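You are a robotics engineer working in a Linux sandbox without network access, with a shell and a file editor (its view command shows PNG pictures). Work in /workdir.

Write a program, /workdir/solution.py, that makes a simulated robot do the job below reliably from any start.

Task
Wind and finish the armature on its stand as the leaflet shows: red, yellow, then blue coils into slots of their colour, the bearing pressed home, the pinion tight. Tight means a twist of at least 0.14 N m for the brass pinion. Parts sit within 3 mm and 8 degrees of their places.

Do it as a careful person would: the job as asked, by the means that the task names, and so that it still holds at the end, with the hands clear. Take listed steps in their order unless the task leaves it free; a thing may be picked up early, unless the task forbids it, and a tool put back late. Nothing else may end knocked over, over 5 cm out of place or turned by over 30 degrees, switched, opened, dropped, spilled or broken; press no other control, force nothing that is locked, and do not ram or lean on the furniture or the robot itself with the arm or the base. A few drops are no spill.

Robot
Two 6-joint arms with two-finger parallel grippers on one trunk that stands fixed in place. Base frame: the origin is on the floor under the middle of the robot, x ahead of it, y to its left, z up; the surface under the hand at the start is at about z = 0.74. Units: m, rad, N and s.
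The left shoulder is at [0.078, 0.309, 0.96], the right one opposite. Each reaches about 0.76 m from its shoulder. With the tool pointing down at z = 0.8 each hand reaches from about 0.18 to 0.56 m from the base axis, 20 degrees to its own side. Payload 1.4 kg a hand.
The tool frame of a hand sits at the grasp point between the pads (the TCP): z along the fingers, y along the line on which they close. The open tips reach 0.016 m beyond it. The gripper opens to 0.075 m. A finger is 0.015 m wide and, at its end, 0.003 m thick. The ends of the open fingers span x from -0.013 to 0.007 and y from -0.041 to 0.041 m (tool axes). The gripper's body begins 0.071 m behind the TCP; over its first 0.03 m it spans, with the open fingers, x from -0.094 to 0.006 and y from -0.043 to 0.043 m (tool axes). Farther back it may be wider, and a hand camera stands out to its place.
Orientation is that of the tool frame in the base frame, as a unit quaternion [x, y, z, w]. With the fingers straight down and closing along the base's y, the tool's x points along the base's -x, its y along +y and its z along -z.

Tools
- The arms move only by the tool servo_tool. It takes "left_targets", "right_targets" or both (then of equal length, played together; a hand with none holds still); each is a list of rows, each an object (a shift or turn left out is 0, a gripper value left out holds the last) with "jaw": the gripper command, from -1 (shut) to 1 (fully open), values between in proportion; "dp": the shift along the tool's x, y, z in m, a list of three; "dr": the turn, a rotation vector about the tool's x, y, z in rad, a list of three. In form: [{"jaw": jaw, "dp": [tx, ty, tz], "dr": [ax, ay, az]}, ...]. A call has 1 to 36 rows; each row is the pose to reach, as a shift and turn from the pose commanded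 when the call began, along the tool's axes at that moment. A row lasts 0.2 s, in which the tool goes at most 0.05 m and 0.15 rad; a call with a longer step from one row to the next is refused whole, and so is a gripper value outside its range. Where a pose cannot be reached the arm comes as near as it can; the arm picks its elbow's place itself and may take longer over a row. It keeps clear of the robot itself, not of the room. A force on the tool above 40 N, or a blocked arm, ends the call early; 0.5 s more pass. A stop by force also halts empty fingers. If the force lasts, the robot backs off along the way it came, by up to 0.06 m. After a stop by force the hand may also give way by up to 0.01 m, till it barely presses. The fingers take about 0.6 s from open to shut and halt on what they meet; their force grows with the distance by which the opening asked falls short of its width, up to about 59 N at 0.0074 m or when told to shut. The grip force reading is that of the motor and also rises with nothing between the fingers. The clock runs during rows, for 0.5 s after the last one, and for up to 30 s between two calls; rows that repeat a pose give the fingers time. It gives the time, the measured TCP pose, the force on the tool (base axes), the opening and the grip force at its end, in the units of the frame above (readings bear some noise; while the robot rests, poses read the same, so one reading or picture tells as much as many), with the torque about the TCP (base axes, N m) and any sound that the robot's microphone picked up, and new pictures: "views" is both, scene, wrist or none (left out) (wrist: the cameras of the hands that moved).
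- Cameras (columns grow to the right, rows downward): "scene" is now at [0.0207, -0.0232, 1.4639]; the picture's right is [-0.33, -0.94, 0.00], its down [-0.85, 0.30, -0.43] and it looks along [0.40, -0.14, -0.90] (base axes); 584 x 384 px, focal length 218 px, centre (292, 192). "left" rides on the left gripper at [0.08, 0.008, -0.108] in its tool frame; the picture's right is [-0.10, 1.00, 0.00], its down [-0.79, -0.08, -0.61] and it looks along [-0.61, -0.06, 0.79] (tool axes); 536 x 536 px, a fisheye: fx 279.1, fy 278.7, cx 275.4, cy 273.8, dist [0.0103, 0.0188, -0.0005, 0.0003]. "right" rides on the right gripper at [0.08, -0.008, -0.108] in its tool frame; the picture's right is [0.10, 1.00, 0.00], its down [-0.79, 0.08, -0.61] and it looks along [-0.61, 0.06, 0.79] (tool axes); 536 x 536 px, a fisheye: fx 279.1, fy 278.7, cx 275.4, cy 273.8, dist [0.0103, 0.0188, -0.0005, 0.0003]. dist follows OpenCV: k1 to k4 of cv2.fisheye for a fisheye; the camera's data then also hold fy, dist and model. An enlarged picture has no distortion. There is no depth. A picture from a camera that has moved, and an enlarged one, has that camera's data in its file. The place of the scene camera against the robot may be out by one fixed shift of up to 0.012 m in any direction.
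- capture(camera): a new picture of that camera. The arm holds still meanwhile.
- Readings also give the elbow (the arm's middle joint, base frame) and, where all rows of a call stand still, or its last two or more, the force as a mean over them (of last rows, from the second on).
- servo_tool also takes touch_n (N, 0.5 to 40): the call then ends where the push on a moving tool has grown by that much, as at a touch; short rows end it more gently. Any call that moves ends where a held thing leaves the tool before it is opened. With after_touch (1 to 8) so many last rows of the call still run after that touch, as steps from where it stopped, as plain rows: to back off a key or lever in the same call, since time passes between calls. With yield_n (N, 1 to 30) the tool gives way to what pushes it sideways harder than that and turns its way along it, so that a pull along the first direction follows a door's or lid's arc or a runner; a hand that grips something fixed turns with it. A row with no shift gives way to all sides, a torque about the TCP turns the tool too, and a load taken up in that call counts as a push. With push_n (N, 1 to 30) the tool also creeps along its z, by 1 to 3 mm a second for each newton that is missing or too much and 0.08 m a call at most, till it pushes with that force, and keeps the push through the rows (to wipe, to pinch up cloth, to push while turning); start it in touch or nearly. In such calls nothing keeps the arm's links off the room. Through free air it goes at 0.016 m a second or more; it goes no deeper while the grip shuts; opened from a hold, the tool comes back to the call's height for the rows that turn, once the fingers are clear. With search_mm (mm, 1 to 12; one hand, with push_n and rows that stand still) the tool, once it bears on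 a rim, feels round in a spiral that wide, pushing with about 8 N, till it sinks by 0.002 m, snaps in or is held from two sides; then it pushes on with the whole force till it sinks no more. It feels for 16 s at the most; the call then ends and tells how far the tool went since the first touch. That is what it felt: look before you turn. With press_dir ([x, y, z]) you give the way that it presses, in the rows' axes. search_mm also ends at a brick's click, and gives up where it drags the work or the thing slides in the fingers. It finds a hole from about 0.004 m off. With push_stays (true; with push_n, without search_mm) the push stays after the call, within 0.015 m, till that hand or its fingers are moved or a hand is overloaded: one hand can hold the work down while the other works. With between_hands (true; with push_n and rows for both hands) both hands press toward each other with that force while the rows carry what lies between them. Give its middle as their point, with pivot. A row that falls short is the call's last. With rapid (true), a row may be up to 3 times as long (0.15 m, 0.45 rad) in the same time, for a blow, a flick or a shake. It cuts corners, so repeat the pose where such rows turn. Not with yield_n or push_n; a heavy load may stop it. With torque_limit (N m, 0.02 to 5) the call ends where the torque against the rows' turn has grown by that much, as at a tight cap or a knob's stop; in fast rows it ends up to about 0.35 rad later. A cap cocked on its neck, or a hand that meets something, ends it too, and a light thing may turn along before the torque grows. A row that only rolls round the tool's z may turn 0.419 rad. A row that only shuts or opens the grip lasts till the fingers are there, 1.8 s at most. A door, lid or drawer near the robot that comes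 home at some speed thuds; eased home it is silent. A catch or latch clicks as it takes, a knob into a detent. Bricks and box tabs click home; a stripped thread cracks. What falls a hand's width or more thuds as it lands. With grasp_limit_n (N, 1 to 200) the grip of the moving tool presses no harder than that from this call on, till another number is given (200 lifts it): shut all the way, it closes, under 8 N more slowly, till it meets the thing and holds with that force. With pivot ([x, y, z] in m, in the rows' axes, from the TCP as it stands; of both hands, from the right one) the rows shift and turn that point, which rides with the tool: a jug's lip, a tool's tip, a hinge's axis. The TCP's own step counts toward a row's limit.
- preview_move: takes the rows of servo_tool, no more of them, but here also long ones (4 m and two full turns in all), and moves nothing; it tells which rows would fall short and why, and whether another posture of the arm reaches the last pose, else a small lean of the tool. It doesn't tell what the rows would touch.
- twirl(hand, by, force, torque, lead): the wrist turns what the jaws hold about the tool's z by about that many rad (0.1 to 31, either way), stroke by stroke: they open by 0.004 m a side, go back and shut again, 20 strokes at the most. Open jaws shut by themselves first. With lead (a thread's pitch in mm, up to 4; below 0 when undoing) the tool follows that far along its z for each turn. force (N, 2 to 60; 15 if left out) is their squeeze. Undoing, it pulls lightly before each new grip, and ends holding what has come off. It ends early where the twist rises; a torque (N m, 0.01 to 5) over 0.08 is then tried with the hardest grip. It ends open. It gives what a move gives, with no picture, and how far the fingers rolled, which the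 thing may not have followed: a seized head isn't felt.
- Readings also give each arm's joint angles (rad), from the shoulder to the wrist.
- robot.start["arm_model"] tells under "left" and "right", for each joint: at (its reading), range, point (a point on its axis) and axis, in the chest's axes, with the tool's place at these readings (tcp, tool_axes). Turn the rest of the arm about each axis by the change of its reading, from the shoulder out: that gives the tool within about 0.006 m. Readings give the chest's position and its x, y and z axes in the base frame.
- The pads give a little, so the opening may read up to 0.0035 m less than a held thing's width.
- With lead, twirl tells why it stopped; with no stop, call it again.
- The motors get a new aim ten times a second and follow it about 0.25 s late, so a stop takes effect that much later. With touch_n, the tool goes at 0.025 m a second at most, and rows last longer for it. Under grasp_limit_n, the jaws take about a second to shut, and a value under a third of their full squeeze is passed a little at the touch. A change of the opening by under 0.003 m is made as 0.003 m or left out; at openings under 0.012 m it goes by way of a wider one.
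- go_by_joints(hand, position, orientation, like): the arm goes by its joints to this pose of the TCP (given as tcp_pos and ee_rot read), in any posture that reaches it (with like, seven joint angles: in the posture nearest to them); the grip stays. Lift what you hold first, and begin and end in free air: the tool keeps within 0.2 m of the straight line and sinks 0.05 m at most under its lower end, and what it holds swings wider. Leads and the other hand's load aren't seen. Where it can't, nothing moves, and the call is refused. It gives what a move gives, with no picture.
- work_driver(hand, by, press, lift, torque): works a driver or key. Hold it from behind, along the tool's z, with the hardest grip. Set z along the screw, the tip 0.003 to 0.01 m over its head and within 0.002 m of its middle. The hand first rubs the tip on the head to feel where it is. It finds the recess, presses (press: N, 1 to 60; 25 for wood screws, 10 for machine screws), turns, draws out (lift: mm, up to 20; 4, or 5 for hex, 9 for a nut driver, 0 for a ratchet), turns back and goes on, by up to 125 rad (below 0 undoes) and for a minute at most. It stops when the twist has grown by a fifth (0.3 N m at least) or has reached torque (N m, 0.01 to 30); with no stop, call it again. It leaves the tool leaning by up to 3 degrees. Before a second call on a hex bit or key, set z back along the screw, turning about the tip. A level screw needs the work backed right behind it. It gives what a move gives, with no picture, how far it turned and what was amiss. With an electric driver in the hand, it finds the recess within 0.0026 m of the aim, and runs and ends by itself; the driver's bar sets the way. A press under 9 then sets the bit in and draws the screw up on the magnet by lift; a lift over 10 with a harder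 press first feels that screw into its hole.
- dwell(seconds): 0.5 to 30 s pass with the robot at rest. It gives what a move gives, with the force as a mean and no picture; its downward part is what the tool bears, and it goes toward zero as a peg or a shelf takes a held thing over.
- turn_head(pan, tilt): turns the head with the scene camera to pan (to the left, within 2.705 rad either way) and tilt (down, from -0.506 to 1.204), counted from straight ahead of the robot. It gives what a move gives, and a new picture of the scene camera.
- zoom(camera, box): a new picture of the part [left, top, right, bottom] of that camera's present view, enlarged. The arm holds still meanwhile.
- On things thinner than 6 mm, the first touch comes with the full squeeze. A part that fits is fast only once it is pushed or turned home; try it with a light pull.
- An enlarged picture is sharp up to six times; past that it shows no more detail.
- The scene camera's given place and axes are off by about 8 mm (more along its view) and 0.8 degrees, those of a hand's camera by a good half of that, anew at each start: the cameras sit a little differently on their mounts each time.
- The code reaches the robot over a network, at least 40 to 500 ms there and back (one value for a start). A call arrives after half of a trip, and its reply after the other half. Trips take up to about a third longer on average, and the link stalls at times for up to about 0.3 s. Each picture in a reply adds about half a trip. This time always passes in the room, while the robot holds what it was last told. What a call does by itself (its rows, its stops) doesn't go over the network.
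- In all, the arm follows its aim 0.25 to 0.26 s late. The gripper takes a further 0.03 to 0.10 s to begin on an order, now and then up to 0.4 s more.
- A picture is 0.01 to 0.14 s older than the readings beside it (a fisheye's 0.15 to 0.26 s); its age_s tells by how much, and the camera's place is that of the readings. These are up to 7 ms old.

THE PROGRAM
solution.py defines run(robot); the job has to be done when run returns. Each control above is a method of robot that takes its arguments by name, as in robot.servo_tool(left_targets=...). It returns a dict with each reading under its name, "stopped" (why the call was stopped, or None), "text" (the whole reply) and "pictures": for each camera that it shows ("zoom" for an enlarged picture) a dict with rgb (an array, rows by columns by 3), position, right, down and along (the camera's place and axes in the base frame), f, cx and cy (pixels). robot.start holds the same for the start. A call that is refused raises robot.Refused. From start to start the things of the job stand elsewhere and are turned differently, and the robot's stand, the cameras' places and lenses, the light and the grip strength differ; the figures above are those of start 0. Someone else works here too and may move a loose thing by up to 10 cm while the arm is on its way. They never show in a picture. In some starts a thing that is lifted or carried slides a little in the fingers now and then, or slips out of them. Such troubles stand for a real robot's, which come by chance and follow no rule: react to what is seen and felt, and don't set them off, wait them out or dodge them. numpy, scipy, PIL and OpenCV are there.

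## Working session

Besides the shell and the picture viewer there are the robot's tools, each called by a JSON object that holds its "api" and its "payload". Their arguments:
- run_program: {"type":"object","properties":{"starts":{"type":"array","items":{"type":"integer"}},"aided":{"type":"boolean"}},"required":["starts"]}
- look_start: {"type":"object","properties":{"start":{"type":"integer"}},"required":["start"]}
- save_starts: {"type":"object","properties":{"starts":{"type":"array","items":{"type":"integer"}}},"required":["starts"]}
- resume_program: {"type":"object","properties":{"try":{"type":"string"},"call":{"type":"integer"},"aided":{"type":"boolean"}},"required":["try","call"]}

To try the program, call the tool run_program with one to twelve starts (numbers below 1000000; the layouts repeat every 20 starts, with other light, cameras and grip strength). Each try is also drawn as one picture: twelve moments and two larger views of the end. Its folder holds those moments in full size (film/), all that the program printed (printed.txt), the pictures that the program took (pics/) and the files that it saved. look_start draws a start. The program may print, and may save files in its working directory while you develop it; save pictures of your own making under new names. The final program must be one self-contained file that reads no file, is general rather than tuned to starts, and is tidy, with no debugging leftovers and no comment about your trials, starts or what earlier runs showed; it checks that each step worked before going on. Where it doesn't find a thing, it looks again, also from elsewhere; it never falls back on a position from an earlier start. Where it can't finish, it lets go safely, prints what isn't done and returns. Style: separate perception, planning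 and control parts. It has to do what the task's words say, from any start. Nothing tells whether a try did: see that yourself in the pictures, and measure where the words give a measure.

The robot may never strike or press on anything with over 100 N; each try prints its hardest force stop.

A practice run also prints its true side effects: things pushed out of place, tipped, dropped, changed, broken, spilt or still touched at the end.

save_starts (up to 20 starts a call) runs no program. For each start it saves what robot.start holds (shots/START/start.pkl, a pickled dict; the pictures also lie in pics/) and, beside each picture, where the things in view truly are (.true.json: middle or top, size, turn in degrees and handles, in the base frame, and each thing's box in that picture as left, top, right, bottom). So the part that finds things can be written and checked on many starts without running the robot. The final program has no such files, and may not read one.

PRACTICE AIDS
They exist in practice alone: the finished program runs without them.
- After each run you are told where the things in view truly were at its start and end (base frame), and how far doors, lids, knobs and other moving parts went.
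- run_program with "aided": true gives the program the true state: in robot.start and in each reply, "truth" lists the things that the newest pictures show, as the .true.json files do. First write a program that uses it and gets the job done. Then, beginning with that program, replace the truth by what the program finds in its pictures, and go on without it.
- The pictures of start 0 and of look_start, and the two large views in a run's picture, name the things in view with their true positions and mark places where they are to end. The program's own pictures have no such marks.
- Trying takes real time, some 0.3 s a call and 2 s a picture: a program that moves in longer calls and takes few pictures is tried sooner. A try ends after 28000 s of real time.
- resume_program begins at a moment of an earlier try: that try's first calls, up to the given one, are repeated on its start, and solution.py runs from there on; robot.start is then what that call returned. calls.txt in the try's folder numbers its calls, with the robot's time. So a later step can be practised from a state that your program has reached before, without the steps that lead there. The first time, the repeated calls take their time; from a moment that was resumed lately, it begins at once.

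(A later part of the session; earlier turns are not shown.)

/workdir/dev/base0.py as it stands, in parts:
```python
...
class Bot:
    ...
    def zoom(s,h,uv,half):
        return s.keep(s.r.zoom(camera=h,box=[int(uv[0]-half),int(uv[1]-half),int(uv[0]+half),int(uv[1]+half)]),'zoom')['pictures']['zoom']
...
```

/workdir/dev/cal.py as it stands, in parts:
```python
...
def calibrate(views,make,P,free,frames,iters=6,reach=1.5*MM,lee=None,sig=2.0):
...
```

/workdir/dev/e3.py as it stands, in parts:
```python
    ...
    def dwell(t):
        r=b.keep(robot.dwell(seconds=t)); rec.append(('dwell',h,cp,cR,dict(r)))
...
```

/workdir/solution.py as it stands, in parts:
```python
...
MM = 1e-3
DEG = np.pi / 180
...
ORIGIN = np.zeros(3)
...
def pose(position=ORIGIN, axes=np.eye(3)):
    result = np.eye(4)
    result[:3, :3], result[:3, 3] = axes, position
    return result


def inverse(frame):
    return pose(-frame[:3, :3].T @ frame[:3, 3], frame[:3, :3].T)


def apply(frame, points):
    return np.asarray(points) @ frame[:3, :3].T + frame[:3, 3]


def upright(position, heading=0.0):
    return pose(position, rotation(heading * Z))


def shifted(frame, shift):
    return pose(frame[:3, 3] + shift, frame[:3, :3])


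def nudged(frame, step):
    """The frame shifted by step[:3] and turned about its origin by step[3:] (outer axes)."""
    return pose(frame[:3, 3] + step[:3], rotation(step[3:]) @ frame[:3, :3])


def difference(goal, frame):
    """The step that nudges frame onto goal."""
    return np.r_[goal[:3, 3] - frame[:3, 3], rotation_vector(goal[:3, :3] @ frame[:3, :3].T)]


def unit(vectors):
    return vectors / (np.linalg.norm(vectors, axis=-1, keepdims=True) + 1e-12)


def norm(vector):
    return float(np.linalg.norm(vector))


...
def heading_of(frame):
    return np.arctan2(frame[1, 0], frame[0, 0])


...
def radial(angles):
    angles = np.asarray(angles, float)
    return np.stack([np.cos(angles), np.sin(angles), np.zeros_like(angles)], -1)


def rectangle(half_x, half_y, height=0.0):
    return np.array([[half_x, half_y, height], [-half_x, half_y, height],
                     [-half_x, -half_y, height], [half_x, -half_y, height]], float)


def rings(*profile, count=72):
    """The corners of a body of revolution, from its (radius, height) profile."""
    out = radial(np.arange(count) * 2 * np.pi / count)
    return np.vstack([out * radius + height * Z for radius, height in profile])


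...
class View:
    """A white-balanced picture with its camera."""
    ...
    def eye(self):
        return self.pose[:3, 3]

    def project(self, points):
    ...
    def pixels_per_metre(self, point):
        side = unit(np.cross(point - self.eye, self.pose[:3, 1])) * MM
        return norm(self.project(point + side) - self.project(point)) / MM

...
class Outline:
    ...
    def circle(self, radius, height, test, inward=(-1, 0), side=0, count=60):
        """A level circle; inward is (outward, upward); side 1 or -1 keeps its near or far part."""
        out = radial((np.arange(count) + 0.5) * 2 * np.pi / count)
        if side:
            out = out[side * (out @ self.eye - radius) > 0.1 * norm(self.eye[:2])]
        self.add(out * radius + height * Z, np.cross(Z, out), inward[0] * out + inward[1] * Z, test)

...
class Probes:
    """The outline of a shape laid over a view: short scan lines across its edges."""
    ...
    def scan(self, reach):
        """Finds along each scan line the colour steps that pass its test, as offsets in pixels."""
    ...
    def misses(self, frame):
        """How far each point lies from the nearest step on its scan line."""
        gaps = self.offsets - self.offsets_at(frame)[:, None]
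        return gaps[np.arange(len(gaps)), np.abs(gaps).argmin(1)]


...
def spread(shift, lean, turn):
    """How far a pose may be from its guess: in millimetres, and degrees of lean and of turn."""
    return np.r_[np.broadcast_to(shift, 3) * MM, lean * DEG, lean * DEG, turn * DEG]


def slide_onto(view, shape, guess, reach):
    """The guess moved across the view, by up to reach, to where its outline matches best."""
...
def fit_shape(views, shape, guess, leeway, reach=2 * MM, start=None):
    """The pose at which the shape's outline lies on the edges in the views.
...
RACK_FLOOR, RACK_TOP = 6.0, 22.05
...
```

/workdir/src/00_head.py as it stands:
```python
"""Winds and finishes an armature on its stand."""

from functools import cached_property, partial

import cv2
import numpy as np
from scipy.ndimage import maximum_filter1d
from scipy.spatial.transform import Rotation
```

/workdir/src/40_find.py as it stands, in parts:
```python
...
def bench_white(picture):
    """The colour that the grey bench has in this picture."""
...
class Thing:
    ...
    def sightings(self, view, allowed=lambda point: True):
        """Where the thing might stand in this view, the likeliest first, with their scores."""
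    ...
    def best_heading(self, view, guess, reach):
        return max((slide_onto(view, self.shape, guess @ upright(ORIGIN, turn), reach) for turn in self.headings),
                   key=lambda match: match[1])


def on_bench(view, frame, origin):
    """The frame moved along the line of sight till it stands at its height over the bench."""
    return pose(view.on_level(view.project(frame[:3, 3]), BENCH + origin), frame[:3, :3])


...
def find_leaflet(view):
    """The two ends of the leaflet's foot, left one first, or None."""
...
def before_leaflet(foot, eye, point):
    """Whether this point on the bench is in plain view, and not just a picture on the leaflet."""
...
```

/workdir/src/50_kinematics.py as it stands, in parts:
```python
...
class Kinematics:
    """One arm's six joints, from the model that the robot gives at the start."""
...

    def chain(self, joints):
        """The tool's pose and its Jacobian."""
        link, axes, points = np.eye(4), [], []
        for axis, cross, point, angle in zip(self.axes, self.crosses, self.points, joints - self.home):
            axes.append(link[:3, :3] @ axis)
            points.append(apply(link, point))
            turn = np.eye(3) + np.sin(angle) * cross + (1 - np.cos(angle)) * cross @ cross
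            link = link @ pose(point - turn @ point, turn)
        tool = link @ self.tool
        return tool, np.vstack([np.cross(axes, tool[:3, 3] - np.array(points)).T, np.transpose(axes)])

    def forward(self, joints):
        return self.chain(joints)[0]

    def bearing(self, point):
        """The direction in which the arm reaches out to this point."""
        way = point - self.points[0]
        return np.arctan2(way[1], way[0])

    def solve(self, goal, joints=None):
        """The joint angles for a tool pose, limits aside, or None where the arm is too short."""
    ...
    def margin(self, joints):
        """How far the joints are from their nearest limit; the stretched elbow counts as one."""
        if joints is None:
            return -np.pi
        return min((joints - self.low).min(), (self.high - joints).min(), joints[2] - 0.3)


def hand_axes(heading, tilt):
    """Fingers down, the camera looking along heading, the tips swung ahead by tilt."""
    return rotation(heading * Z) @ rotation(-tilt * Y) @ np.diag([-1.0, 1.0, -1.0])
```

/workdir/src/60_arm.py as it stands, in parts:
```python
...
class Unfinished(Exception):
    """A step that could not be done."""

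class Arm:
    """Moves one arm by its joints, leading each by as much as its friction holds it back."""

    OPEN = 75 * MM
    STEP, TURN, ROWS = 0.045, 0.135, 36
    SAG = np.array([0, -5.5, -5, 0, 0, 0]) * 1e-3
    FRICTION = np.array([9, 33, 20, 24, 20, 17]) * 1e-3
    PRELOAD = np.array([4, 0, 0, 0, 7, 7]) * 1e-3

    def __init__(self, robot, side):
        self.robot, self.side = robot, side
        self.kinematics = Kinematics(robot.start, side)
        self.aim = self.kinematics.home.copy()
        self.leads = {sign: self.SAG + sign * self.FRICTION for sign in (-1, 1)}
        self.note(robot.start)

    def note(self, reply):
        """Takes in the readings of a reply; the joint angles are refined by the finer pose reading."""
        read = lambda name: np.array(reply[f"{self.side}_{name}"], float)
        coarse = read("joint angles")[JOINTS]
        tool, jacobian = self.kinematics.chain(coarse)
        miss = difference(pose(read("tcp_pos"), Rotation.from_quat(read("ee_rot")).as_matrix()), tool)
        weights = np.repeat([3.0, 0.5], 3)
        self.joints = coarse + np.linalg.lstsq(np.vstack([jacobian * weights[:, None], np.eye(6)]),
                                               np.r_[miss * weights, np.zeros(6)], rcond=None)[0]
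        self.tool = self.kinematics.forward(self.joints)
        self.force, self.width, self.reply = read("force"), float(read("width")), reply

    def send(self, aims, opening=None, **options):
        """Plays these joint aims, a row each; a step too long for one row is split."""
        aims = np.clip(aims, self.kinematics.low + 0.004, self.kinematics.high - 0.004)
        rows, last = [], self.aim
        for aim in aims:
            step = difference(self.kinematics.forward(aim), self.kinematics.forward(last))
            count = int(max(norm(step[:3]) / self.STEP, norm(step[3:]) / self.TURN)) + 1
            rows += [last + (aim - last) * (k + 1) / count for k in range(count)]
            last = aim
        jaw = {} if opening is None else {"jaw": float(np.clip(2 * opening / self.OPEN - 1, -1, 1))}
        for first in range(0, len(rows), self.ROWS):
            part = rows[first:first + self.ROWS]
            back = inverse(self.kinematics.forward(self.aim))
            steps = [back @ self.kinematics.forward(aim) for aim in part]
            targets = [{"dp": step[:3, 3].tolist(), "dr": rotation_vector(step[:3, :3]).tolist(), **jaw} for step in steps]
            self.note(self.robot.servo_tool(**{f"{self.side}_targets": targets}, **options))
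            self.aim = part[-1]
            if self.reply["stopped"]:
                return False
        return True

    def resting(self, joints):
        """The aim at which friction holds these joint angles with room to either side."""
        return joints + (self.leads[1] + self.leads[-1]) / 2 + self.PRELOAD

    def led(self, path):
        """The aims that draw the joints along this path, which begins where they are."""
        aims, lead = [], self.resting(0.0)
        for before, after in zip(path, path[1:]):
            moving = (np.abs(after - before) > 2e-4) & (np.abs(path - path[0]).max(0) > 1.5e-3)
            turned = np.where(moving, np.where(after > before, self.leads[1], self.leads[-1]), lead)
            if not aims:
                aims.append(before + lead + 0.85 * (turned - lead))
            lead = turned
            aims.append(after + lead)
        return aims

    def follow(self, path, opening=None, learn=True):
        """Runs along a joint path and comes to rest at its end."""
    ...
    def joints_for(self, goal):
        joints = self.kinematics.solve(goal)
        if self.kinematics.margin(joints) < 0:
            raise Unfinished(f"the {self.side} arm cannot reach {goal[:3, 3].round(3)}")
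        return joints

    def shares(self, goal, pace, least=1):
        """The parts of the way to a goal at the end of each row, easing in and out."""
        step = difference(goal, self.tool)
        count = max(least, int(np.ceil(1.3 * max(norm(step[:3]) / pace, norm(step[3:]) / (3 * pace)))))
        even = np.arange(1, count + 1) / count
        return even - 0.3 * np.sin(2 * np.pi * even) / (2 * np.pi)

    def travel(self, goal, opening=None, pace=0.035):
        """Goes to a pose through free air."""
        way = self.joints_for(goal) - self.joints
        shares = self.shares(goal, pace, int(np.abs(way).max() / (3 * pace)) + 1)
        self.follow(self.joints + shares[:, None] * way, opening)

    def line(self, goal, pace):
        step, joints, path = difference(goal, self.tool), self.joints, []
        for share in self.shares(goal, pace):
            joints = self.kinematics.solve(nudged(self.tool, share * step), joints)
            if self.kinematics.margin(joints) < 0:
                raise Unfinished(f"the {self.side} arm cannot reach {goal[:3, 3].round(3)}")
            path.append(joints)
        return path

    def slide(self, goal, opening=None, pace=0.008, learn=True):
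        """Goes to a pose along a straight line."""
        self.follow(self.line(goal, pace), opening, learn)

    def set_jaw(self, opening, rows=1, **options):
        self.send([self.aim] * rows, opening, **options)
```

View /workdir/view/a.png

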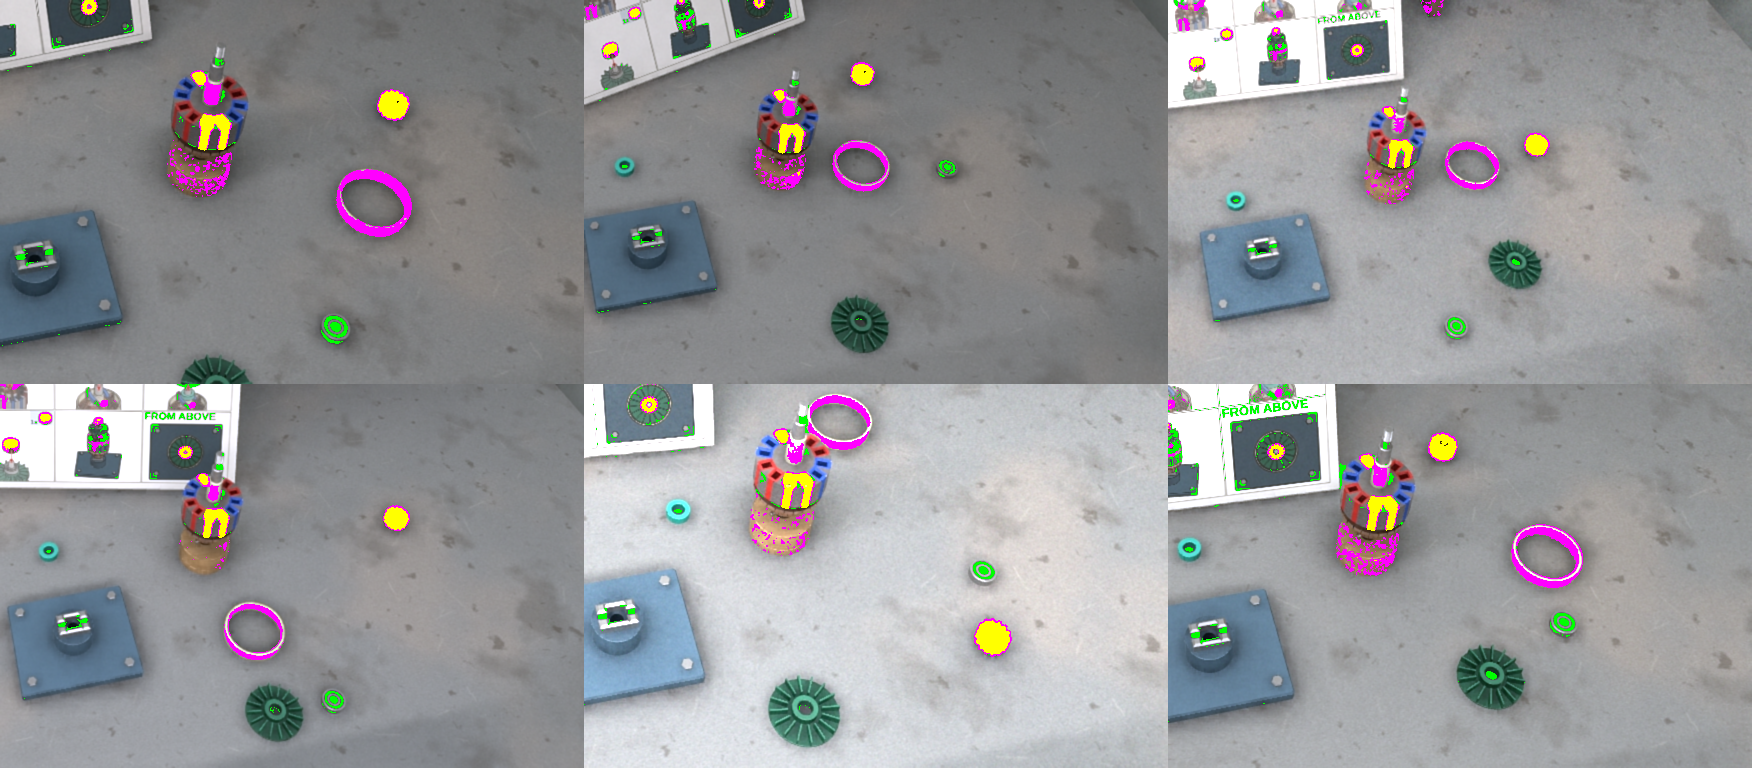

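```bash
cd /workdir; python3 - <<'E'
s=open('src/50_kinematics.py').read()
s=s.replace('''    def chain(self, joints):''','''    def corrected(self, errors):
        """The same arm with errors in its six joint readings and in the place of its base."""
        other = copy.copy(self)
        other.home, other.points, other.tool = self.home - errors[:6], self.points + errors[6:], shifted(self.tool, errors[6:])
        return other

    def chain(self, joints):''')
open('src/50_kinematics.py','w').write(s)
s=open('src/00_head.py').read()
s=s.replace("from functools","import copy\nfrom functools")
open('src/00_head.py','w').write(s)
s=open('src/60_arm.py').read()
s=s.replace('''        self.kinematics = Kinematics(robot.start, side)
        self.aim = self.kinematics.home.copy()
''','''        self.as_read = self.kinematics = Kinematics(robot.start, side)
        self.errors, self.doubt = np.zeros(9), np.diag(self.READING_ERRORS ** 2)
        self.aim, self.weight = self.as_read.home.copy(), 0.0
''')
s=s.replace('''    PRELOAD = np.array([4, 0, 0, 0, 7, 7]) * 1e-3
''','''    PRELOAD = np.array([4, 0, 0, 0, 7, 7]) * 1e-3
    STIFFNESS = np.array([80.0, 80, 80, 10, 10, 10])
    READING_ERRORS = np.array([15, 15, 15, 60, 60, 60, 12, 12, 8]) * 1e-3
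    SIGHTING_ERRORS = spread(3, 0.4, 0.7)
''')
s=s.replace("tool, jacobian = self.kinematics.chain(coarse)","tool, jacobian = self.as_read.chain(coarse)")
s=s.replace('''            step = difference(self.kinematics.forward(aim), self.kinematics.forward(last))''','''            step = difference(self.as_read.forward(aim), self.as_read.forward(last))''')
s=s.replace("back = inverse(self.kinematics.forward(self.aim))","back = inverse(self.as_read.forward(self.aim))").replace("back @ self.kinematics.forward(aim)","back @ self.as_read.forward(aim)")
s=s.replace('''    def send(self, aims''','''    def calibrate(self, seen, known):
        """Learns the errors of the readings from a landmark; returns where it is seen with them removed."""
        in_hand = inverse(self.tool) @ seen
        slope = np.hstack([self.kinematics.chain(self.joints)[1], np.eye(6, 3)])
        gain = self.doubt @ slope.T @ np.linalg.inv(slope @ self.doubt @ slope.T + np.diag(self.SIGHTING_ERRORS ** 2))
        self.errors = self.errors + gain @ difference(known @ inverse(in_hand), self.tool)
        self.doubt = self.doubt - gain @ slope @ self.doubt
        self.kinematics = self.as_read.corrected(self.errors)
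        self.tool = self.kinematics.forward(self.joints)
        return self.tool @ in_hand

    def send(self, aims''')
s=s.replace('''        return joints + (self.leads[1] + self.leads[-1]) / 2 + self.PRELOAD
''','''        return self.borne(joints) + (self.leads[1] + self.leads[-1]) / 2 + self.PRELOAD

    def borne(self, joints):
        return joints + self.weight * self.kinematics.chain(joints)[1][2] / self.STIFFNESS
''')
s=s.replace("aims, lead = [], self.resting(0.0)","aims, lead = [], self.resting(path[0]) - self.borne(path[0])")
s=s.replace("aims.append(before + lead + 0.85","aims.append(self.borne(before) + lead + 0.85").replace("aims.append(after + lead)","aims.append(self.borne(after) + lead)")
s=s.replace('''    def set_jaw(''','''    def trim(self, point, shift, turn=0.0):
        """Shifts a point of the tool sideways, and turns it about the upright, by the wrist's joints alone."""
        jacobian = self.kinematics.chain(self.joints)[1][:, 3:]
        slope = np.vstack([(jacobian[:3] + np.cross(jacobian[3:].T, point - self.tool[:3, 3]).T)[:2], jacobian[5]])
        step = np.zeros(6)
        if turn:
            step[3:] = np.linalg.solve(slope, np.r_[shift[:2], turn])
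        else:
            step[3:5] = np.linalg.solve(slope[:2, :2], shift[:2])
        self.follow([self.joints + step], learn=False)

    def set_jaw(''')
open('src/60_arm.py','w').write(s)
E
cat > src/55_plan.py <<'E'
# ======================================================================================
# Planning: grasps and routes that keep clear of the things on the bench
# ======================================================================================

TIP = np.array([1.5, 0, 16]) * MM


def spanned(corners, count):
    """Points along the sides of a closed polygon."""
    corners = np.asarray(corners, float)
    return np.vstack([np.linspace(a, b, count, endpoint=False) for a, b in zip(corners, np.roll(corners, -1, 0))])


def hand_points(opening):
    """Points on the fingers, the gripper's body, the wrist and the camera, in the tool's frame."""
    half = opening / MM / 2
    fingers = [spanned([(6, side * y, z), (6, side * (y + thick), z), (back, side * (y + thick), z), (back, side * y, z)], 3)
               for side in (-1, 1) for y, thick, back, z in
               ((half, 3, -5, 16), (half, 5, -15, 5), (half, 8, -28, -10), (half, 14, -42, -27), (half, 22, -62, -45), (half, 30, -94, -62))]
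    body = [spanned(rectangle(50, 50, z) - 44 * X, 6) for z in (-71, -105)]
    wrist = rings((36, -135), (36, -170), (42, -210), count=10) - 44.5 * X
    camera = [rectangle(16, 22, z) + 86 * X for z in (-98, -128)] + [np.linspace((80, 0, -125), (0, 0, -150), 5)]
    return np.vstack(fingers + body + [wrist] + camera) * MM


class Obstacles:
    """Named groups of upright blocks, each a level line with a radius and the height of its top."""

    def __init__(self):
        self.groups = {}

    def post(self, name, middle, *profile):
        self.groups[name] = [np.r_[middle[:2], middle[:2], radius * MM, BENCH + top * MM] for radius, top in profile]

    def walls(self, name, frame, *blocks):
        self.groups[name] = [np.r_[apply(frame, np.r_[a, 0] * MM)[:2], apply(frame, np.r_[b, 0] * MM)[:2], radius * MM, BENCH + top * MM]
                             for a, b, radius, top in blocks]

    def clearance(self, points, but=()):
        blocks = np.array([block for name, group in self.groups.items() if name not in but for block in group])
        way, offset = blocks[:, 2:4] - blocks[:, :2], points[:, None, :2] - blocks[:, :2]
        share = np.clip((offset * way).sum(-1) / ((way ** 2).sum(-1) + 1e-12), 0, 1)
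        beside = np.linalg.norm(offset - share[..., None] * way, axis=-1) - blocks[:, 4]
        above = points[:, 2:] - blocks[:, 5]
        return float(np.where((beside > 0) & (above > 0), np.hypot(beside, above), np.maximum(beside, above)).min())


def hand_at(tip, heading, tilt):
    """The tool's pose with the middle of the fingertips at this point."""
    axes = hand_axes(heading, tilt)
    return pose(tip - axes @ TIP, axes)


def within_reach(kinematics, goal):
    """The joints for this pose or, out of reach, for the pose leant outward by as little as will do."""
    across = np.cross(radial(kinematics.bearing(goal[:3, 3])), Z)
    for lean in np.arange(0, 31, 3) * DEG:
        joints = kinematics.solve(nudged(goal, np.r_[ORIGIN, lean * across]))
        if kinematics.margin(joints) > 2 * DEG:
            return joints
    return None


def plan_route(kinematics, joints, goal, points, obstacles):
    """Joint waypoints to a goal that keep these points of the hand and its load clear, over the lowest way."""
    def room(first, second):
        count = int(np.abs(second - first).max() / 0.04) + 2
        return min(obstacles.clearance(apply(kinematics.forward(first + share * (second - first)), points))
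                   for share in np.linspace(0, 1, count))

    start, end = kinematics.forward(joints), kinematics.forward(goal)
    wanted = [min(0.02, room(ends, ends) - 0.003) for ends in (joints, goal)]
    if room(joints, goal) > 0.02:
        return [goal]
    for height in np.arange(min(start[2, 3], end[2, 3]), 1.08, 0.015):
        up, down = (within_reach(kinematics, shifted(frame, max(height - frame[2, 3], 0) * Z)) for frame in (start, end))
        if up is None or down is None:
            continue
        if room(up, down) > min(0.02, room(up, up) - 0.002, room(down, down) - 0.002) > 0.008 \
                and room(joints, up) > wanted[0] and room(down, goal) > wanted[1]:
            return [up, down, goal]
    return None


E
cat > src/65_hand.py <<'E'
# ======================================================================================
# Control: cameras, and an arm that sees what it does
# ======================================================================================

class Camera:
    def __init__(self, robot, name, picture):
        self.robot, self.name = robot, name
        self.lens, self.white = View(picture), bench_white(picture)

    def look(self, point, radius):
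        """An enlarged picture that shows this much round a point."""
        half = radius * self.lens.pixels_per_metre(point) * self.lens.size / self.lens.size.min()
        half = np.clip(half, self.lens.size / 12, 0.45 * self.lens.size)
        middle = np.clip(self.lens.project(point), half, self.lens.size - half)
        box = np.rint(np.r_[middle - half, middle + half]).astype(int).tolist()
        view = View(self.robot.zoom(camera=self.name, box=box)["pictures"]["zoom"], self.white)
        view.pose = self.lens.pose
        return view


def locate(view, shape, guess, leeway, reach):
    """Finds a shape within reach of where it is guessed to be."""
    start, _ = slide_onto(view, shape, guess, reach)
    return fit_shape([view], shape, guess, leeway, min(reach / 2, 3 * MM), start)


class Hand(Arm):
    """An arm with its camera, which keeps clear of the obstacles."""

    def __init__(self, robot, side, obstacles):
        super().__init__(robot, side)
        self.camera = Camera(robot, side, robot.start["pictures"][side])
        self.mount = inverse(self.tool) @ self.camera.lens.pose
        self.obstacles, self.load = obstacles, np.zeros((0, 3))

    def look(self, point, radius):
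        self.camera.lens.pose = self.tool @ self.mount
        return self.camera.look(point, radius)

    def find_fingers(self):
        """Learns how the camera truly sits from where it sees the fingers."""
        view, shape = self.look(self.tool[:3, 3], 0.058), partial(fingers_shape, self.width)
        sight = unit(self.tool[:3, 3] - view.eye)
        starts = [slide_onto(view, shape, shifted(self.tool, depth * sight), 0.016)[0] for depth in (-0.008, 0, 0.008)]
        fit = max((fit_shape([view], shape, self.tool, spread(8, 0.6, 0.6), 4 * MM, start) for start in starts), key=lambda fit: fit.share)
        if fit.share > 0.6:
            self.mount = inverse(fit.pose) @ view.pose
        return fit.share > 0.6

    def go(self, goal, opening=None):
        """Goes to a pose over whatever stands in the way."""
        points = np.vstack([hand_points(max(self.width, opening or 0)), self.load])
        route = plan_route(self.kinematics, self.joints, self.joints_for(goal), points, self.obstacles)
        if route is None:
            raise Unfinished(f"the {self.side} hand has no free way to {goal[:3, 3].round(3)}")
        self.travel(route, opening)

    def park(self):
        out = 1 if self.side == "left" else -1
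        self.go(pose((0.22, out * 0.5, 1.0), hand_axes(out * 45 * DEG, 10 * DEG)), self.OPEN)


E
python3 - <<'E'
s=open('/workdir/src/60_arm.py').read()
a=s.index("    def shares("); b=s.index("    def line(")
s=s[:a]+'''    def travel(self, route, opening=None, pace=0.035):
        """Goes through free air by way of these joint angles."""
        path, last = [], self.joints
        for joints in route:
            step = difference(self.kinematics.forward(joints), self.kinematics.forward(last))
            length = max(norm(step[:3]), norm(step[3:]) / 3, np.abs(joints - last).max() / 3)
            if length > 1e-3 or joints is route[-1]:
                path += list(last + eased(length / pace)[:, None] * (joints - last))
                last = joints
        self.follow(path, opening)

'''+s[b:]
s=s.replace("for share in self.shares(goal, pace):","for share in eased(max(norm(step[:3]), norm(step[3:]) / 3) / pace):")
s=s.replace('''class Arm:''','''def eased(rows):
    """The parts of a way that are done after each row, where it takes so many rows at full pace."""
    count = max(1, int(np.ceil(1.3 * rows)))
    even = np.arange(1, count + 1) / count
    return even - 0.3 * np.sin(2 * np.pi * even) / (2 * np.pi)


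class Arm:''')
open('/workdir/src/60_arm.py','w').write(s)
E
cat > src/70_bench.py <<'E'
# ======================================================================================
# The job: where things are, and looking for them
# ======================================================================================

class Bench:
    """What is known of the things on the bench, from the head's camera."""

    TILES = [(0.47, -0.3), (0.47, -0.02), (0.47, 0.2), (0.33, -0.45), (0.6, -0.45), (0.3, -0.15), (0.6, -0.15), (0.35, 0.3)]

    def __init__(self, robot):
        self.robot, self.obstacles = robot, Obstacles()
        self.places, self.leaflet, self.camera = {}, None, None

    def turn_head(self, pan=-0.2, tilt=0.8):
        self.camera = Camera(self.robot, "scene", self.robot.turn_head(pan=pan, tilt=tilt)["pictures"]["scene"])

    def note_leaflet(self):
        self.leaflet = find_leaflet(self.camera.look(np.array([0.55, -0.08, BENCH]), 0.36))
        if self.leaflet is not None:
            left, right = self.leaflet
            frame = upright(right, np.arctan2(*(left - right)[1::-1]))
            self.obstacles.walls("leaflet", frame, *[((0, -20 - 0.25 * top), (norm(left - right) / MM, -20 - 0.25 * top), 30, top)
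                                                     for top in (40, 90, 150, 210, 280)])

    def could_stand(self, thing, eye, point):
        taken = [name for name in ("stand", "rack", "holder") if name in self.obstacles.groups and name != thing.name]
        free = all(self.obstacles.clearance(point[None], set(self.obstacles.groups) - {name}) > 0 for name in taken)
        foot = np.r_[point[:2], BENCH]
        return 0.18 < point[0] < 0.78 and abs(point[1]) < 0.7 and free and before_leaflet(self.leaflet, eye, foot)

    def survey(self, things):
        """Looks over the bench for these things; returns those that it has not found."""
        missing = list(things)
        for x, y in self.TILES:
            if not missing:
                break
            view = self.camera.look(np.array([x, y, BENCH]), 0.17)
            for thing in list(missing):
                for guess, score in thing.sightings(view, partial(self.could_stand, thing, view.eye))[:2]:
                    if score > 0.45 and self.confirm(thing, guess):
                        missing.remove(thing)
                        break
        return missing

    def confirm(self, thing, guess):
        view = self.camera.look(guess[:3, 3], thing.radius * 1.6 + 0.01)
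        start, score = thing.best_heading(view, guess, 4 * MM) if not thing.squared else slide_onto(view, thing.shape, guess, 0.012)
        fit = fit_shape([view], thing.shape, start, spread(8, 0.7, 4), 3 * MM)
        if score < 0.5 and fit.share < 0.5:
            return False
        self.note(thing, upright(on_bench(view, fit.pose, thing.origin)[:3, 3], heading_of(fit.pose)))
        return True

    def note(self, thing, frame):
        self.places[thing.name] = frame
        if thing is STAND:
            self.obstacles.walls("stand", frame, *[((x, -45), (x, 45), 18, 14) for x in (-33, 0, 33)], ((0, 0), (0, 0), 21, 43))
        elif thing is RACK:
            self.obstacles.walls("rack", frame, *[((x, -110), (x, 110), 19, RACK_TOP) for x in (-18, 18)])
        elif thing is CORE:
            self.obstacles.post("core", frame[:3, 3], (30, 102), (7, 131), (5.5, 169))
            if "holder" not in self.obstacles.groups:
                self.obstacles.post("holder", frame[:3, 3], (26, 28))
        else:
            self.obstacles.post(thing.name, frame[:3, 3], (thing.radius / MM, thing.height / MM))


E
cat > dev/dbg.py <<'E'
# ---- development harness (not part of the final program)
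import pickle,io,os,time,traceback
np.set_printoptions(precision=2,suppress=True,linewidth=200)
class Proxy:
    def __init__(s,robot,calls=0): s.robot=robot; s.calls=calls; s.start=robot.start; s.Refused=robot.Refused; s.truth={}
    def __getattr__(s,name):
        f=getattr(s.robot,name)
        def call(**k):
            s.calls+=1; r=f(**k)
            for t in (r.get('truth') or []): s.truth.setdefault(t['name'],[]); 
            if r.get('truth'): s.last_truth=r['truth']
            if r.get('stopped'): print('   [%d] STOPPED %s'%(s.calls,r['stopped']))
            if 'sound' in r: print('   [%d] sound %s'%(s.calls,r['sound']))
            return r
        return call
PX=None
class _P(pickle.Pickler):
    def persistent_id(s,o):
        if isinstance(o,Proxy): return 'PX'
        if isinstance(o,Thing) or (callable(o) and getattr(o,'__name__',None) in globals() and globals()[o.__name__] is o and getattr(o,'__module__',None)==__name__):
            return next((k for k,v in globals().items() if v is o),None)
class _U(pickle.Unpickler):
    def persistent_load(s,k): return globals()[k]
def checkpoint(name,job):
    with open('ck_%s.pkl'%name,'wb') as f: _P(f).dump((PX.calls,job))
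    print('== checkpoint',name,'call',PX.calls)
def restore(robot,path):
    global PX
    PX=Proxy(robot); PX.calls,job=_U(open(path,'rb')).load(); return job
def begin(robot):
    global PX
    PX=Proxy(robot); return PX
def mm(v): return np.round(np.asarray(v)*1e3,1)
def show(d): return '%s %s'%(mm(d[:3]),np.round(np.degrees(d[3:]),1))
def log(*a): print('[%d]'%PX.calls,*a)
def _overlay(view,shape,frame):
    im=np.clip(view.rgb*(150/max(60,np.median(view.rgb))),0,255).astype(np.uint8)
    p=Probes(view,shape,frame); p.scan(5); m=p.misses(frame) if len(p.points) else []
    for uv,x in zip(p.pixels,m):
        cv2.circle(im,tuple(np.rint(uv*8).astype(int)),9,(0,255,0) if abs(x)<1.2 else (255,160,0) if abs(x)<6 else (255,0,255),-1,cv2.LINE_AA,3)
    return im
_locate=locate
def locate(view,shape,guess,leeway,reach):
    fit=_locate(view,shape,guess,leeway,reach); name=getattr(shape,'func',shape).__name__[:-6]
    os.makedirs('fits',exist_ok=True)
    cv2.imwrite('fits/%03d_%s.jpg'%(PX.calls,name),_overlay(view,shape,fit.pose)[...,::-1],[1,92])
    with open('fits/%03d_%s.pkl'%(PX.calls,name),'wb') as f: _P(f).dump((view.pose,PX.calls,shape,guess,leeway,reach,fit.pose))
    with open('fits/log.txt','a') as f: f.write('[%d] %s share %.2f off %s doubt %s\n'%(PX.calls,name,fit.share,show(difference(fit.pose,guess)),show(fit.doubt)))
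    return fit
E
cat > dev/e8.py <<'E'
class J: pass
def run(robot):
    robot=begin(robot); j=J(); b=j.bench=Bench(robot); b.obstacles.post('x',np.array([0.5,-0.2]),(200,175))
    R=j.right=Hand(robot,'right',b.obstacles); L=j.left=Hand(robot,'left',b.obstacles)
    R.park(); del b.obstacles.groups['x']; b.turn_head(); b.note_leaflet(); log(b.survey((STAND,RACK,CORE))); log(b.survey(RINGS))
    for k,v in b.places.items(): log(k,mm(v[:3,3]),heading_of(v)/DEG)
    for h,lm in ((L,(STAND,RACK)),(R,(STAND,CORE))):
        for i,th in enumerate(lm):
            known=b.places[th.name]; bearing=h.kinematics.bearing(known[:3,3])
            goal=h.kinematics.forward(within_reach(h.kinematics,hand_at(np.r_[known[:2,3],0.84 if th is not CORE else 0.90]-0.05*radial(bearing),bearing,20*DEG)))
            h.go(goal)
            if i==0: log('fingers',h.find_fingers())
            view=h.look(known[:3,3],th.radius+(0.05 if i==0 else 0.03)+(0.06 if th is RACK else 0))
            fit=locate(view,th.shape,known,spread(25,6,6),0.04 if i==0 else 0.015)
            fit=fit_shape([view],th.shape,known,spread(25,6,6),8*MM,fit.pose); fit=locate(view,th.shape,fit.pose,spread(25,6,6),0.004)
            seen=h.calibrate(fit.pose,known); log(h.side,th.name,'%.2f'%fit.share,show(difference(fit.pose,known)),'->',show(difference(seen,known)),mm(h.errors))
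        if h is L: h.park()
    checkpoint('cal',j)
E
cat > build.sh <<'E'
#!/bin/sh
# usage: build.sh [extra.py]   (with an extra file the dev harness is included)
cd /workdir
if [ -n "$1" ]; then cat src/*.py dev/dbg.py "$@" > solution.py; else cat src/*.py > solution.py; fi
python3 -m py_compile solution.py
E
./build.sh dev/e8.py
```

```text
(no output)
```

{"api": "run_program", "payload": {"starts": [0]}}

```text
start 0: the program ran to its end; ended at 43 s after 25 calls; force stops 0; side effects: none; picture: runs/011_start0/film.png
truly, at the start (base frame, m): unwound core middle [0.53, -0.26, 0.828], turned -70.0 degrees; red sleeved coil middle [0.495, 0.038, 0.768], turned 0.0 degrees; red sleeved coil middle [0.495, 0.08, 0.768], turned 0.0 degrees; yellow sleeved coil middle [0.495, 0.122, 0.772], turned 0.0 degrees; yellow sleeved coil middle [0.495, 0.164, 0.772], turned 0.0 degrees; blue sleeved coil middle [0.495, 0.206, 0.776], turned 0.0 degrees; blue sleeved coil middle [0.495, 0.248, 0.776], turned 0.0 degrees; binding band middle [0.587, -0.376, 0.746], turned -82.0 degrees; shaft collar middle [0.541, -0.127, 0.744], turned -74.0 degrees; cooling fan middle [0.365, -0.255, 0.745], turned -73.0 degrees; ball bearing middle [0.405, -0.44, 0.744], turned -118.0 degrees; brass pinion middle [0.394, -0.352, 0.749], turned -117.0 degrees
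truly, at the end (base frame, m): unwound core middle [0.53, -0.26, 0.828], turned -70.0 degrees; red sleeved coil middle [0.495, 0.038, 0.768], turned 0.0 degrees; red sleeved coil middle [0.495, 0.08, 0.768], turned 0.0 degrees; yellow sleeved coil middle [0.495, 0.122, 0.772], turned 0.0 degrees; yellow sleeved coil middle [0.495, 0.164, 0.772], turned 0.0 degrees; blue sleeved coil middle [0.495, 0.206, 0.776], turned 0.0 degrees; blue sleeved coil middle [0.495, 0.248, 0.776], turned 0.0 degrees; binding band middle [0.587, -0.376, 0.746], turned -82.0 degrees; shaft collar middle [0.541, -0.127, 0.744], turned -74.0 degrees; cooling fan middle [0.365, -0.255, 0.745], turned -73.0 degrees; ball bearing middle [0.405, -0.44, 0.744], turned -118.0 degrees; brass pinion middle [0.394, -0.352, 0.749], turned -117.0 degrees; leaflet middle [0.801, -0.17, 0.873], turned -84.0 degrees
[8] []
[14] []
[14] stand [ 452.8 -103.6  740. ] 179.478757888174
[14] core [ 524.  -263.7  842. ] 19.402423642272918
[14] rack [494.2 135.6 740. ] 179.5286145913924
[14] band [ 581.4 -381.4  740. ] 0.549025749089845
[14] collar [ 537.4 -131.8  740. ] 0.028304639462960877
[14] fan [ 359.5 -256.4  740. ] -0.0003175936273320046
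[14] bearing [ 398.1 -441.1  740. ] -0.018205430845805365
[14] pinion [ 388.1 -354.1  740. ] 21.938966457882668
[16] fingers True
[17] left stand 0.85 [11.8 11.   4.3] [ 4.1 -1.8 -1.2] -> [ 0.1 -0.2  0.9] [ 0.1  0.1 -0.1] [ -2.2   2.2   2.1 -32.9 -60.6  41.2  -5.7   8.   -4. ]
[19] left rack 0.72 [ 0.1  1.9 -6.4] [ 0.2  0.5 -0.5] -> [ 0.1  1.2 -3.4] [ 0.1  0.3 -0.3] [ -3.7   2.6   1.6 -37.4 -59.6  44.3  -7.8   7.1  -1.4]
[22] fingers True
[23] right stand 0.79 [0.3 4.8 2.9] [ 1.2  0.8 -2.2] -> [0.1 0.1 0.3] [-0.   0.  -0.1] [  1.7   1.3   1.7  -4.8  10.5 -41.2  -2.2  -2.   -1.9]
[25] right core 0.99 [ 5.  -0.5 -3.2] [-0.3  0.3  0. ] -> [ 2.1 -0.5 -1.5] [-0.2  0.1  0. ] [ -3.2  -3.6  -0.5   0.1   7.4 -44.7  -5.1  -0.5  -2.7]
== checkpoint cal call 25
```

```bash
cd /workdir; cat > dev/e9.py <<'E'
def rep(a,goal,tag):
    log(tag,show(difference(goal,a.tool)),'dq',mm(a.aim-a.joints),'F',a.force,'w %.1f'%(a.width*1e3))
def run(robot):
    j=restore(robot,'/workdir/runs/011_start0/ck_cal.pkl'); R=j.right; b=j.bench
    core=b.places['core']; grasp=hand_at(np.array([0,0,-0.013]),40*DEG,15*DEG)
    R.go(shifted(core@grasp,0.045*Z),75*MM)
    for dz in (0.02,0,0):
        core=locate(R.look(core[:3,3]-0.01*Z,0.042),core_shape,core,spread(8,1.5,2),0.008).pose
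        g=shifted(core@grasp,dz*Z); rep(R,g,'before'); R.slide(g); rep(R,g,'after')
    R.set_jaw(0,3,grasp_limit_n=40); rep(R,g,'shut'); log(R.reply['right_finger_force'])
    for dz in (0.01,0.02,0.04,0.05):
        g=shifted(core@grasp,dz*Z); R.slide(g,learn=False); rep(R,g,'lift')
        c=locate(R.look(R.tool[:3,3],0.042),core_shape,R.tool@inverse(grasp),spread(8,2,2),0.008).pose
        log('in hand',show(difference(c,R.tool@inverse(grasp))),'core vs start',show(difference(c,core)))
    r=PX.dwell(seconds=1); log(r['right_force'],r['right_torque'])
    j.grasp=inverse(c)@R.tool
    checkpoint('lifted',j)
E
./build.sh dev/e9.py
```

```text
(no output)
```

{"api": "resume_program", "payload": {"try": "011_start0", "call": 25}}

```text
start 0: the program crashed; ended at 43 s after 0 calls; force stops 0; side effects: none; picture: runs/012_start0/film.png
truly, at the start (base frame, m): unwound core middle [0.53, -0.26, 0.828], turned -70.0 degrees; red sleeved coil middle [0.495, 0.038, 0.768], turned 0.0 degrees; red sleeved coil middle [0.495, 0.08, 0.768], turned 0.0 degrees; yellow sleeved coil middle [0.495, 0.122, 0.772], turned 0.0 degrees; yellow sleeved coil middle [0.495, 0.164, 0.772], turned 0.0 degrees; blue sleeved coil middle [0.495, 0.206, 0.776], turned 0.0 degrees; blue sleeved coil middle [0.495, 0.248, 0.776], turned 0.0 degrees; binding band middle [0.587, -0.376, 0.746], turned -82.0 degrees; shaft collar middle [0.541, -0.127, 0.744], turned -74.0 degrees; cooling fan middle [0.365, -0.255, 0.745], turned -73.0 degrees; ball bearing middle [0.405, -0.44, 0.744], turned -118.0 degrees; brass pinion middle [0.394, -0.352, 0.749], turned -117.0 degrees
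truly, at the end (base frame, m): unwound core middle [0.53, -0.26, 0.828], turned -70.0 degrees; red sleeved coil middle [0.495, 0.038, 0.768], turned 0.0 degrees; red sleeved coil middle [0.495, 0.08, 0.768], turned 0.0 degrees; yellow sleeved coil middle [0.495, 0.122, 0.772], turned 0.0 degrees; yellow sleeved coil middle [0.495, 0.164, 0.772], turned 0.0 degrees; blue sleeved coil middle [0.495, 0.206, 0.776], turned 0.0 degrees; blue sleeved coil middle [0.495, 0.248, 0.776], turned 0.0 degrees; binding band middle [0.587, -0.376, 0.746], turned -82.0 degrees; shaft collar middle [0.541, -0.127, 0.744], turned -74.0 degrees; cooling fan middle [0.365, -0.255, 0.745], turned -73.0 degrees; ball bearing middle [0.405, -0.44, 0.744], turned -118.0 degrees; brass pinion middle [0.394, -0.352, 0.749], turned -117.0 degrees; leaflet middle [0.801, -0.17, 0.873], turned -84.0 degrees
Traceback (most recent call last):
  File "solution.py", line 1185, in run
    j=restore(robot,'/workdir/runs/011_start0/ck_cal.pkl'); R=j.right; b=j.bench
  File "solution.py", line 1161, in restore
    PX=Proxy(robot); PX.calls,job=_U(open(path,'rb')).load(); return job
                                  ~~~~~~~~~~~~~~~~~~~~~~~~^^
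  File "solution.py", line 1155, in persistent_load
    def persistent_load(s,k): return globals()[k]
                                     ~~~~~~~~~^^^
KeyError: 'J'
```

```bash
cd /workdir; cat >> dev/dbg.py <<'E'
class J: pass
def rep(a,goal,tag):
    log(tag,show(difference(goal,a.tool)),'dq',mm(a.aim-a.joints),'F',a.force,'w %.1f'%(a.width*1e3))
E
./build.sh dev/e9.py; wc -l src/*
```

```text
   11 src/00_head.py
   86 src/10_geometry.py
  294 src/20_fit.py
  198 src/30_shapes.py
  105 src/40_find.py
   71 src/50_kinematics.py
   84 src/55_plan.py
  154 src/60_arm.py
   62 src/65_hand.py
   67 src/70_bench.py
 1132 total
```

{"api": "resume_program", "payload": {"try": "011_start0", "call": 25}}

```text
start 0: the program ran to its end; ended at 74 s after 17 calls; force stops 0; side effects: wind core is still touched; picture: runs/013_start0/film.png
truly, at the start (base frame, m): unwound core middle [0.53, -0.26, 0.828], turned -70.0 degrees; red sleeved coil middle [0.495, 0.038, 0.768], turned 0.0 degrees; red sleeved coil middle [0.495, 0.08, 0.768], turned 0.0 degrees; yellow sleeved coil middle [0.495, 0.122, 0.772], turned 0.0 degrees; yellow sleeved coil middle [0.495, 0.164, 0.772], turned 0.0 degrees; blue sleeved coil middle [0.495, 0.206, 0.776], turned 0.0 degrees; blue sleeved coil middle [0.495, 0.248, 0.776], turned 0.0 degrees; binding band middle [0.587, -0.376, 0.746], turned -82.0 degrees; shaft collar middle [0.541, -0.127, 0.744], turned -74.0 degrees; cooling fan middle [0.365, -0.255, 0.745], turned -73.0 degrees; ball bearing middle [0.405, -0.44, 0.744], turned -118.0 degrees; brass pinion middle [0.394, -0.352, 0.749], turned -117.0 degrees
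truly, at the end (base frame, m): unwound core middle [0.523, -0.261, 0.863], turned -70.0 degrees; red sleeved coil middle [0.495, 0.08, 0.768], turned 0.0 degrees; yellow sleeved coil middle [0.495, 0.122, 0.772], turned 0.0 degrees; yellow sleeved coil middle [0.495, 0.164, 0.772], turned 0.0 degrees; blue sleeved coil middle [0.495, 0.206, 0.776], turned 0.0 degrees; blue sleeved coil middle [0.495, 0.248, 0.776], turned 0.0 degrees; binding band middle [0.587, -0.376, 0.746], turned -82.0 degrees; cooling fan middle [0.365, -0.255, 0.745], turned -73.0 degrees; brass pinion middle [0.394, -0.352, 0.749], turned -117.0 degrees; leaflet middle [0.801, -0.17, 0.873], turned -84.0 degrees
[27] before [  2.   -1.5 -27.7] [-0.1  0.4  0.6] dq [ 0.6  1.8 -7.3  1.4  3.1 -2.9] F [-0.4 -0.5  0. ] w 75.0
[28] after [ 0.  -0.4 -1.6] [ 0.   0.3 -0.2] dq [ 2.1  2.9 -9.2  2.6  5.7  6.4] F [-5.9  0.7 -1.7] w 75.0
[29] before [  0.2  -0.7 -21.5] [ 0.   0.3 -0.3] dq [ 2.1  2.9 -9.2  2.6  5.7  6.4] F [-5.9  0.7 -1.7] w 75.0
[30] after [-0.  -0.9 -0.9] [ 0.   0.  -0.2] dq [ 1.1 -1.1 -3.5 -1.9  5.6  5.7] F [-2.5  0.1 -0.4] w 75.0
[31] before [ 0.  -0.3 -1. ] [ 0.   0.  -0.1] dq [ 1.1 -1.1 -3.5 -1.9  5.6  5.7] F [-2.5  0.1 -0.4] w 75.0
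[32] after [-1.6 -1.1 -1.3] [ 0.   0.4 -0.1] dq [ 0.9 -0.9 -1.8  2.5  5.1  4.8] F [-5.9  0.7 -1.5] w 75.0
[33] shut [-0.9 -1.4 -1.3] [-0.   0.2 -0.1] dq [ 0.6 -0.9 -1.6 -0.4  6.5  4.8] F [-5.6  0.   0.1] w 60.0
[33] 35.6
[34] lift [-0.4 -0.7  6.7] [-0.  0. -0.] dq [  2.1  -8.5 -20.2  22.4   6.5   4.6] F [-3.3 -0.5 -4.1] w 60.0
[35] in hand [-0.5 -1.  -1.2] [0.1 0.5 0. ] core vs start [-0.1 -0.4  2.1] [0.1 0.5 0.1]
[36] lift [-0.9 -0.6  9. ] [-0.  -0.2 -0. ] dq [  2.2 -15.6 -16.8  22.8   6.5   4.7] F [ 1.4  0.3 -5.3] w 60.0
[37] in hand [-0.5 -1.  -1.2] [0.2 0.4 0. ] core vs start [ 0.4 -0.4  9.8] [0.2 0.5 0. ]
[38] lift [ 7.5 -0.4 15. ] [ 0.2 -2.5 -0.1] dq [  1.1 -24.3 -24.3  -2.1   6.1   4.7] F [-0.3 -0.5 -5.2] w 60.0
[39] in hand [-0.6 -1.  -1.2] [ 0.3  0.3 -0. ] core vs start [-8.2 -0.6 23.8] [0.1 2.8 0.1]
[40] lift [ 5.6 -0.3 13.5] [ 0.2 -2.3 -0.1] dq [  1.9 -26.2 -15.1  -5.3   6.4   4.7] F [ 0.2 -0.7 -6.2] w 60.0
[41] in hand [-0.5 -1.  -1.2] [ 0.3  0.3 -0.1] core vs start [-6.3 -0.7 35.2] [ 0.1  2.6 -0. ]
[42] [-0.4, -0.3, -5.4] [0.04, 0.03, 0.03]
== checkpoint lifted call 42
```

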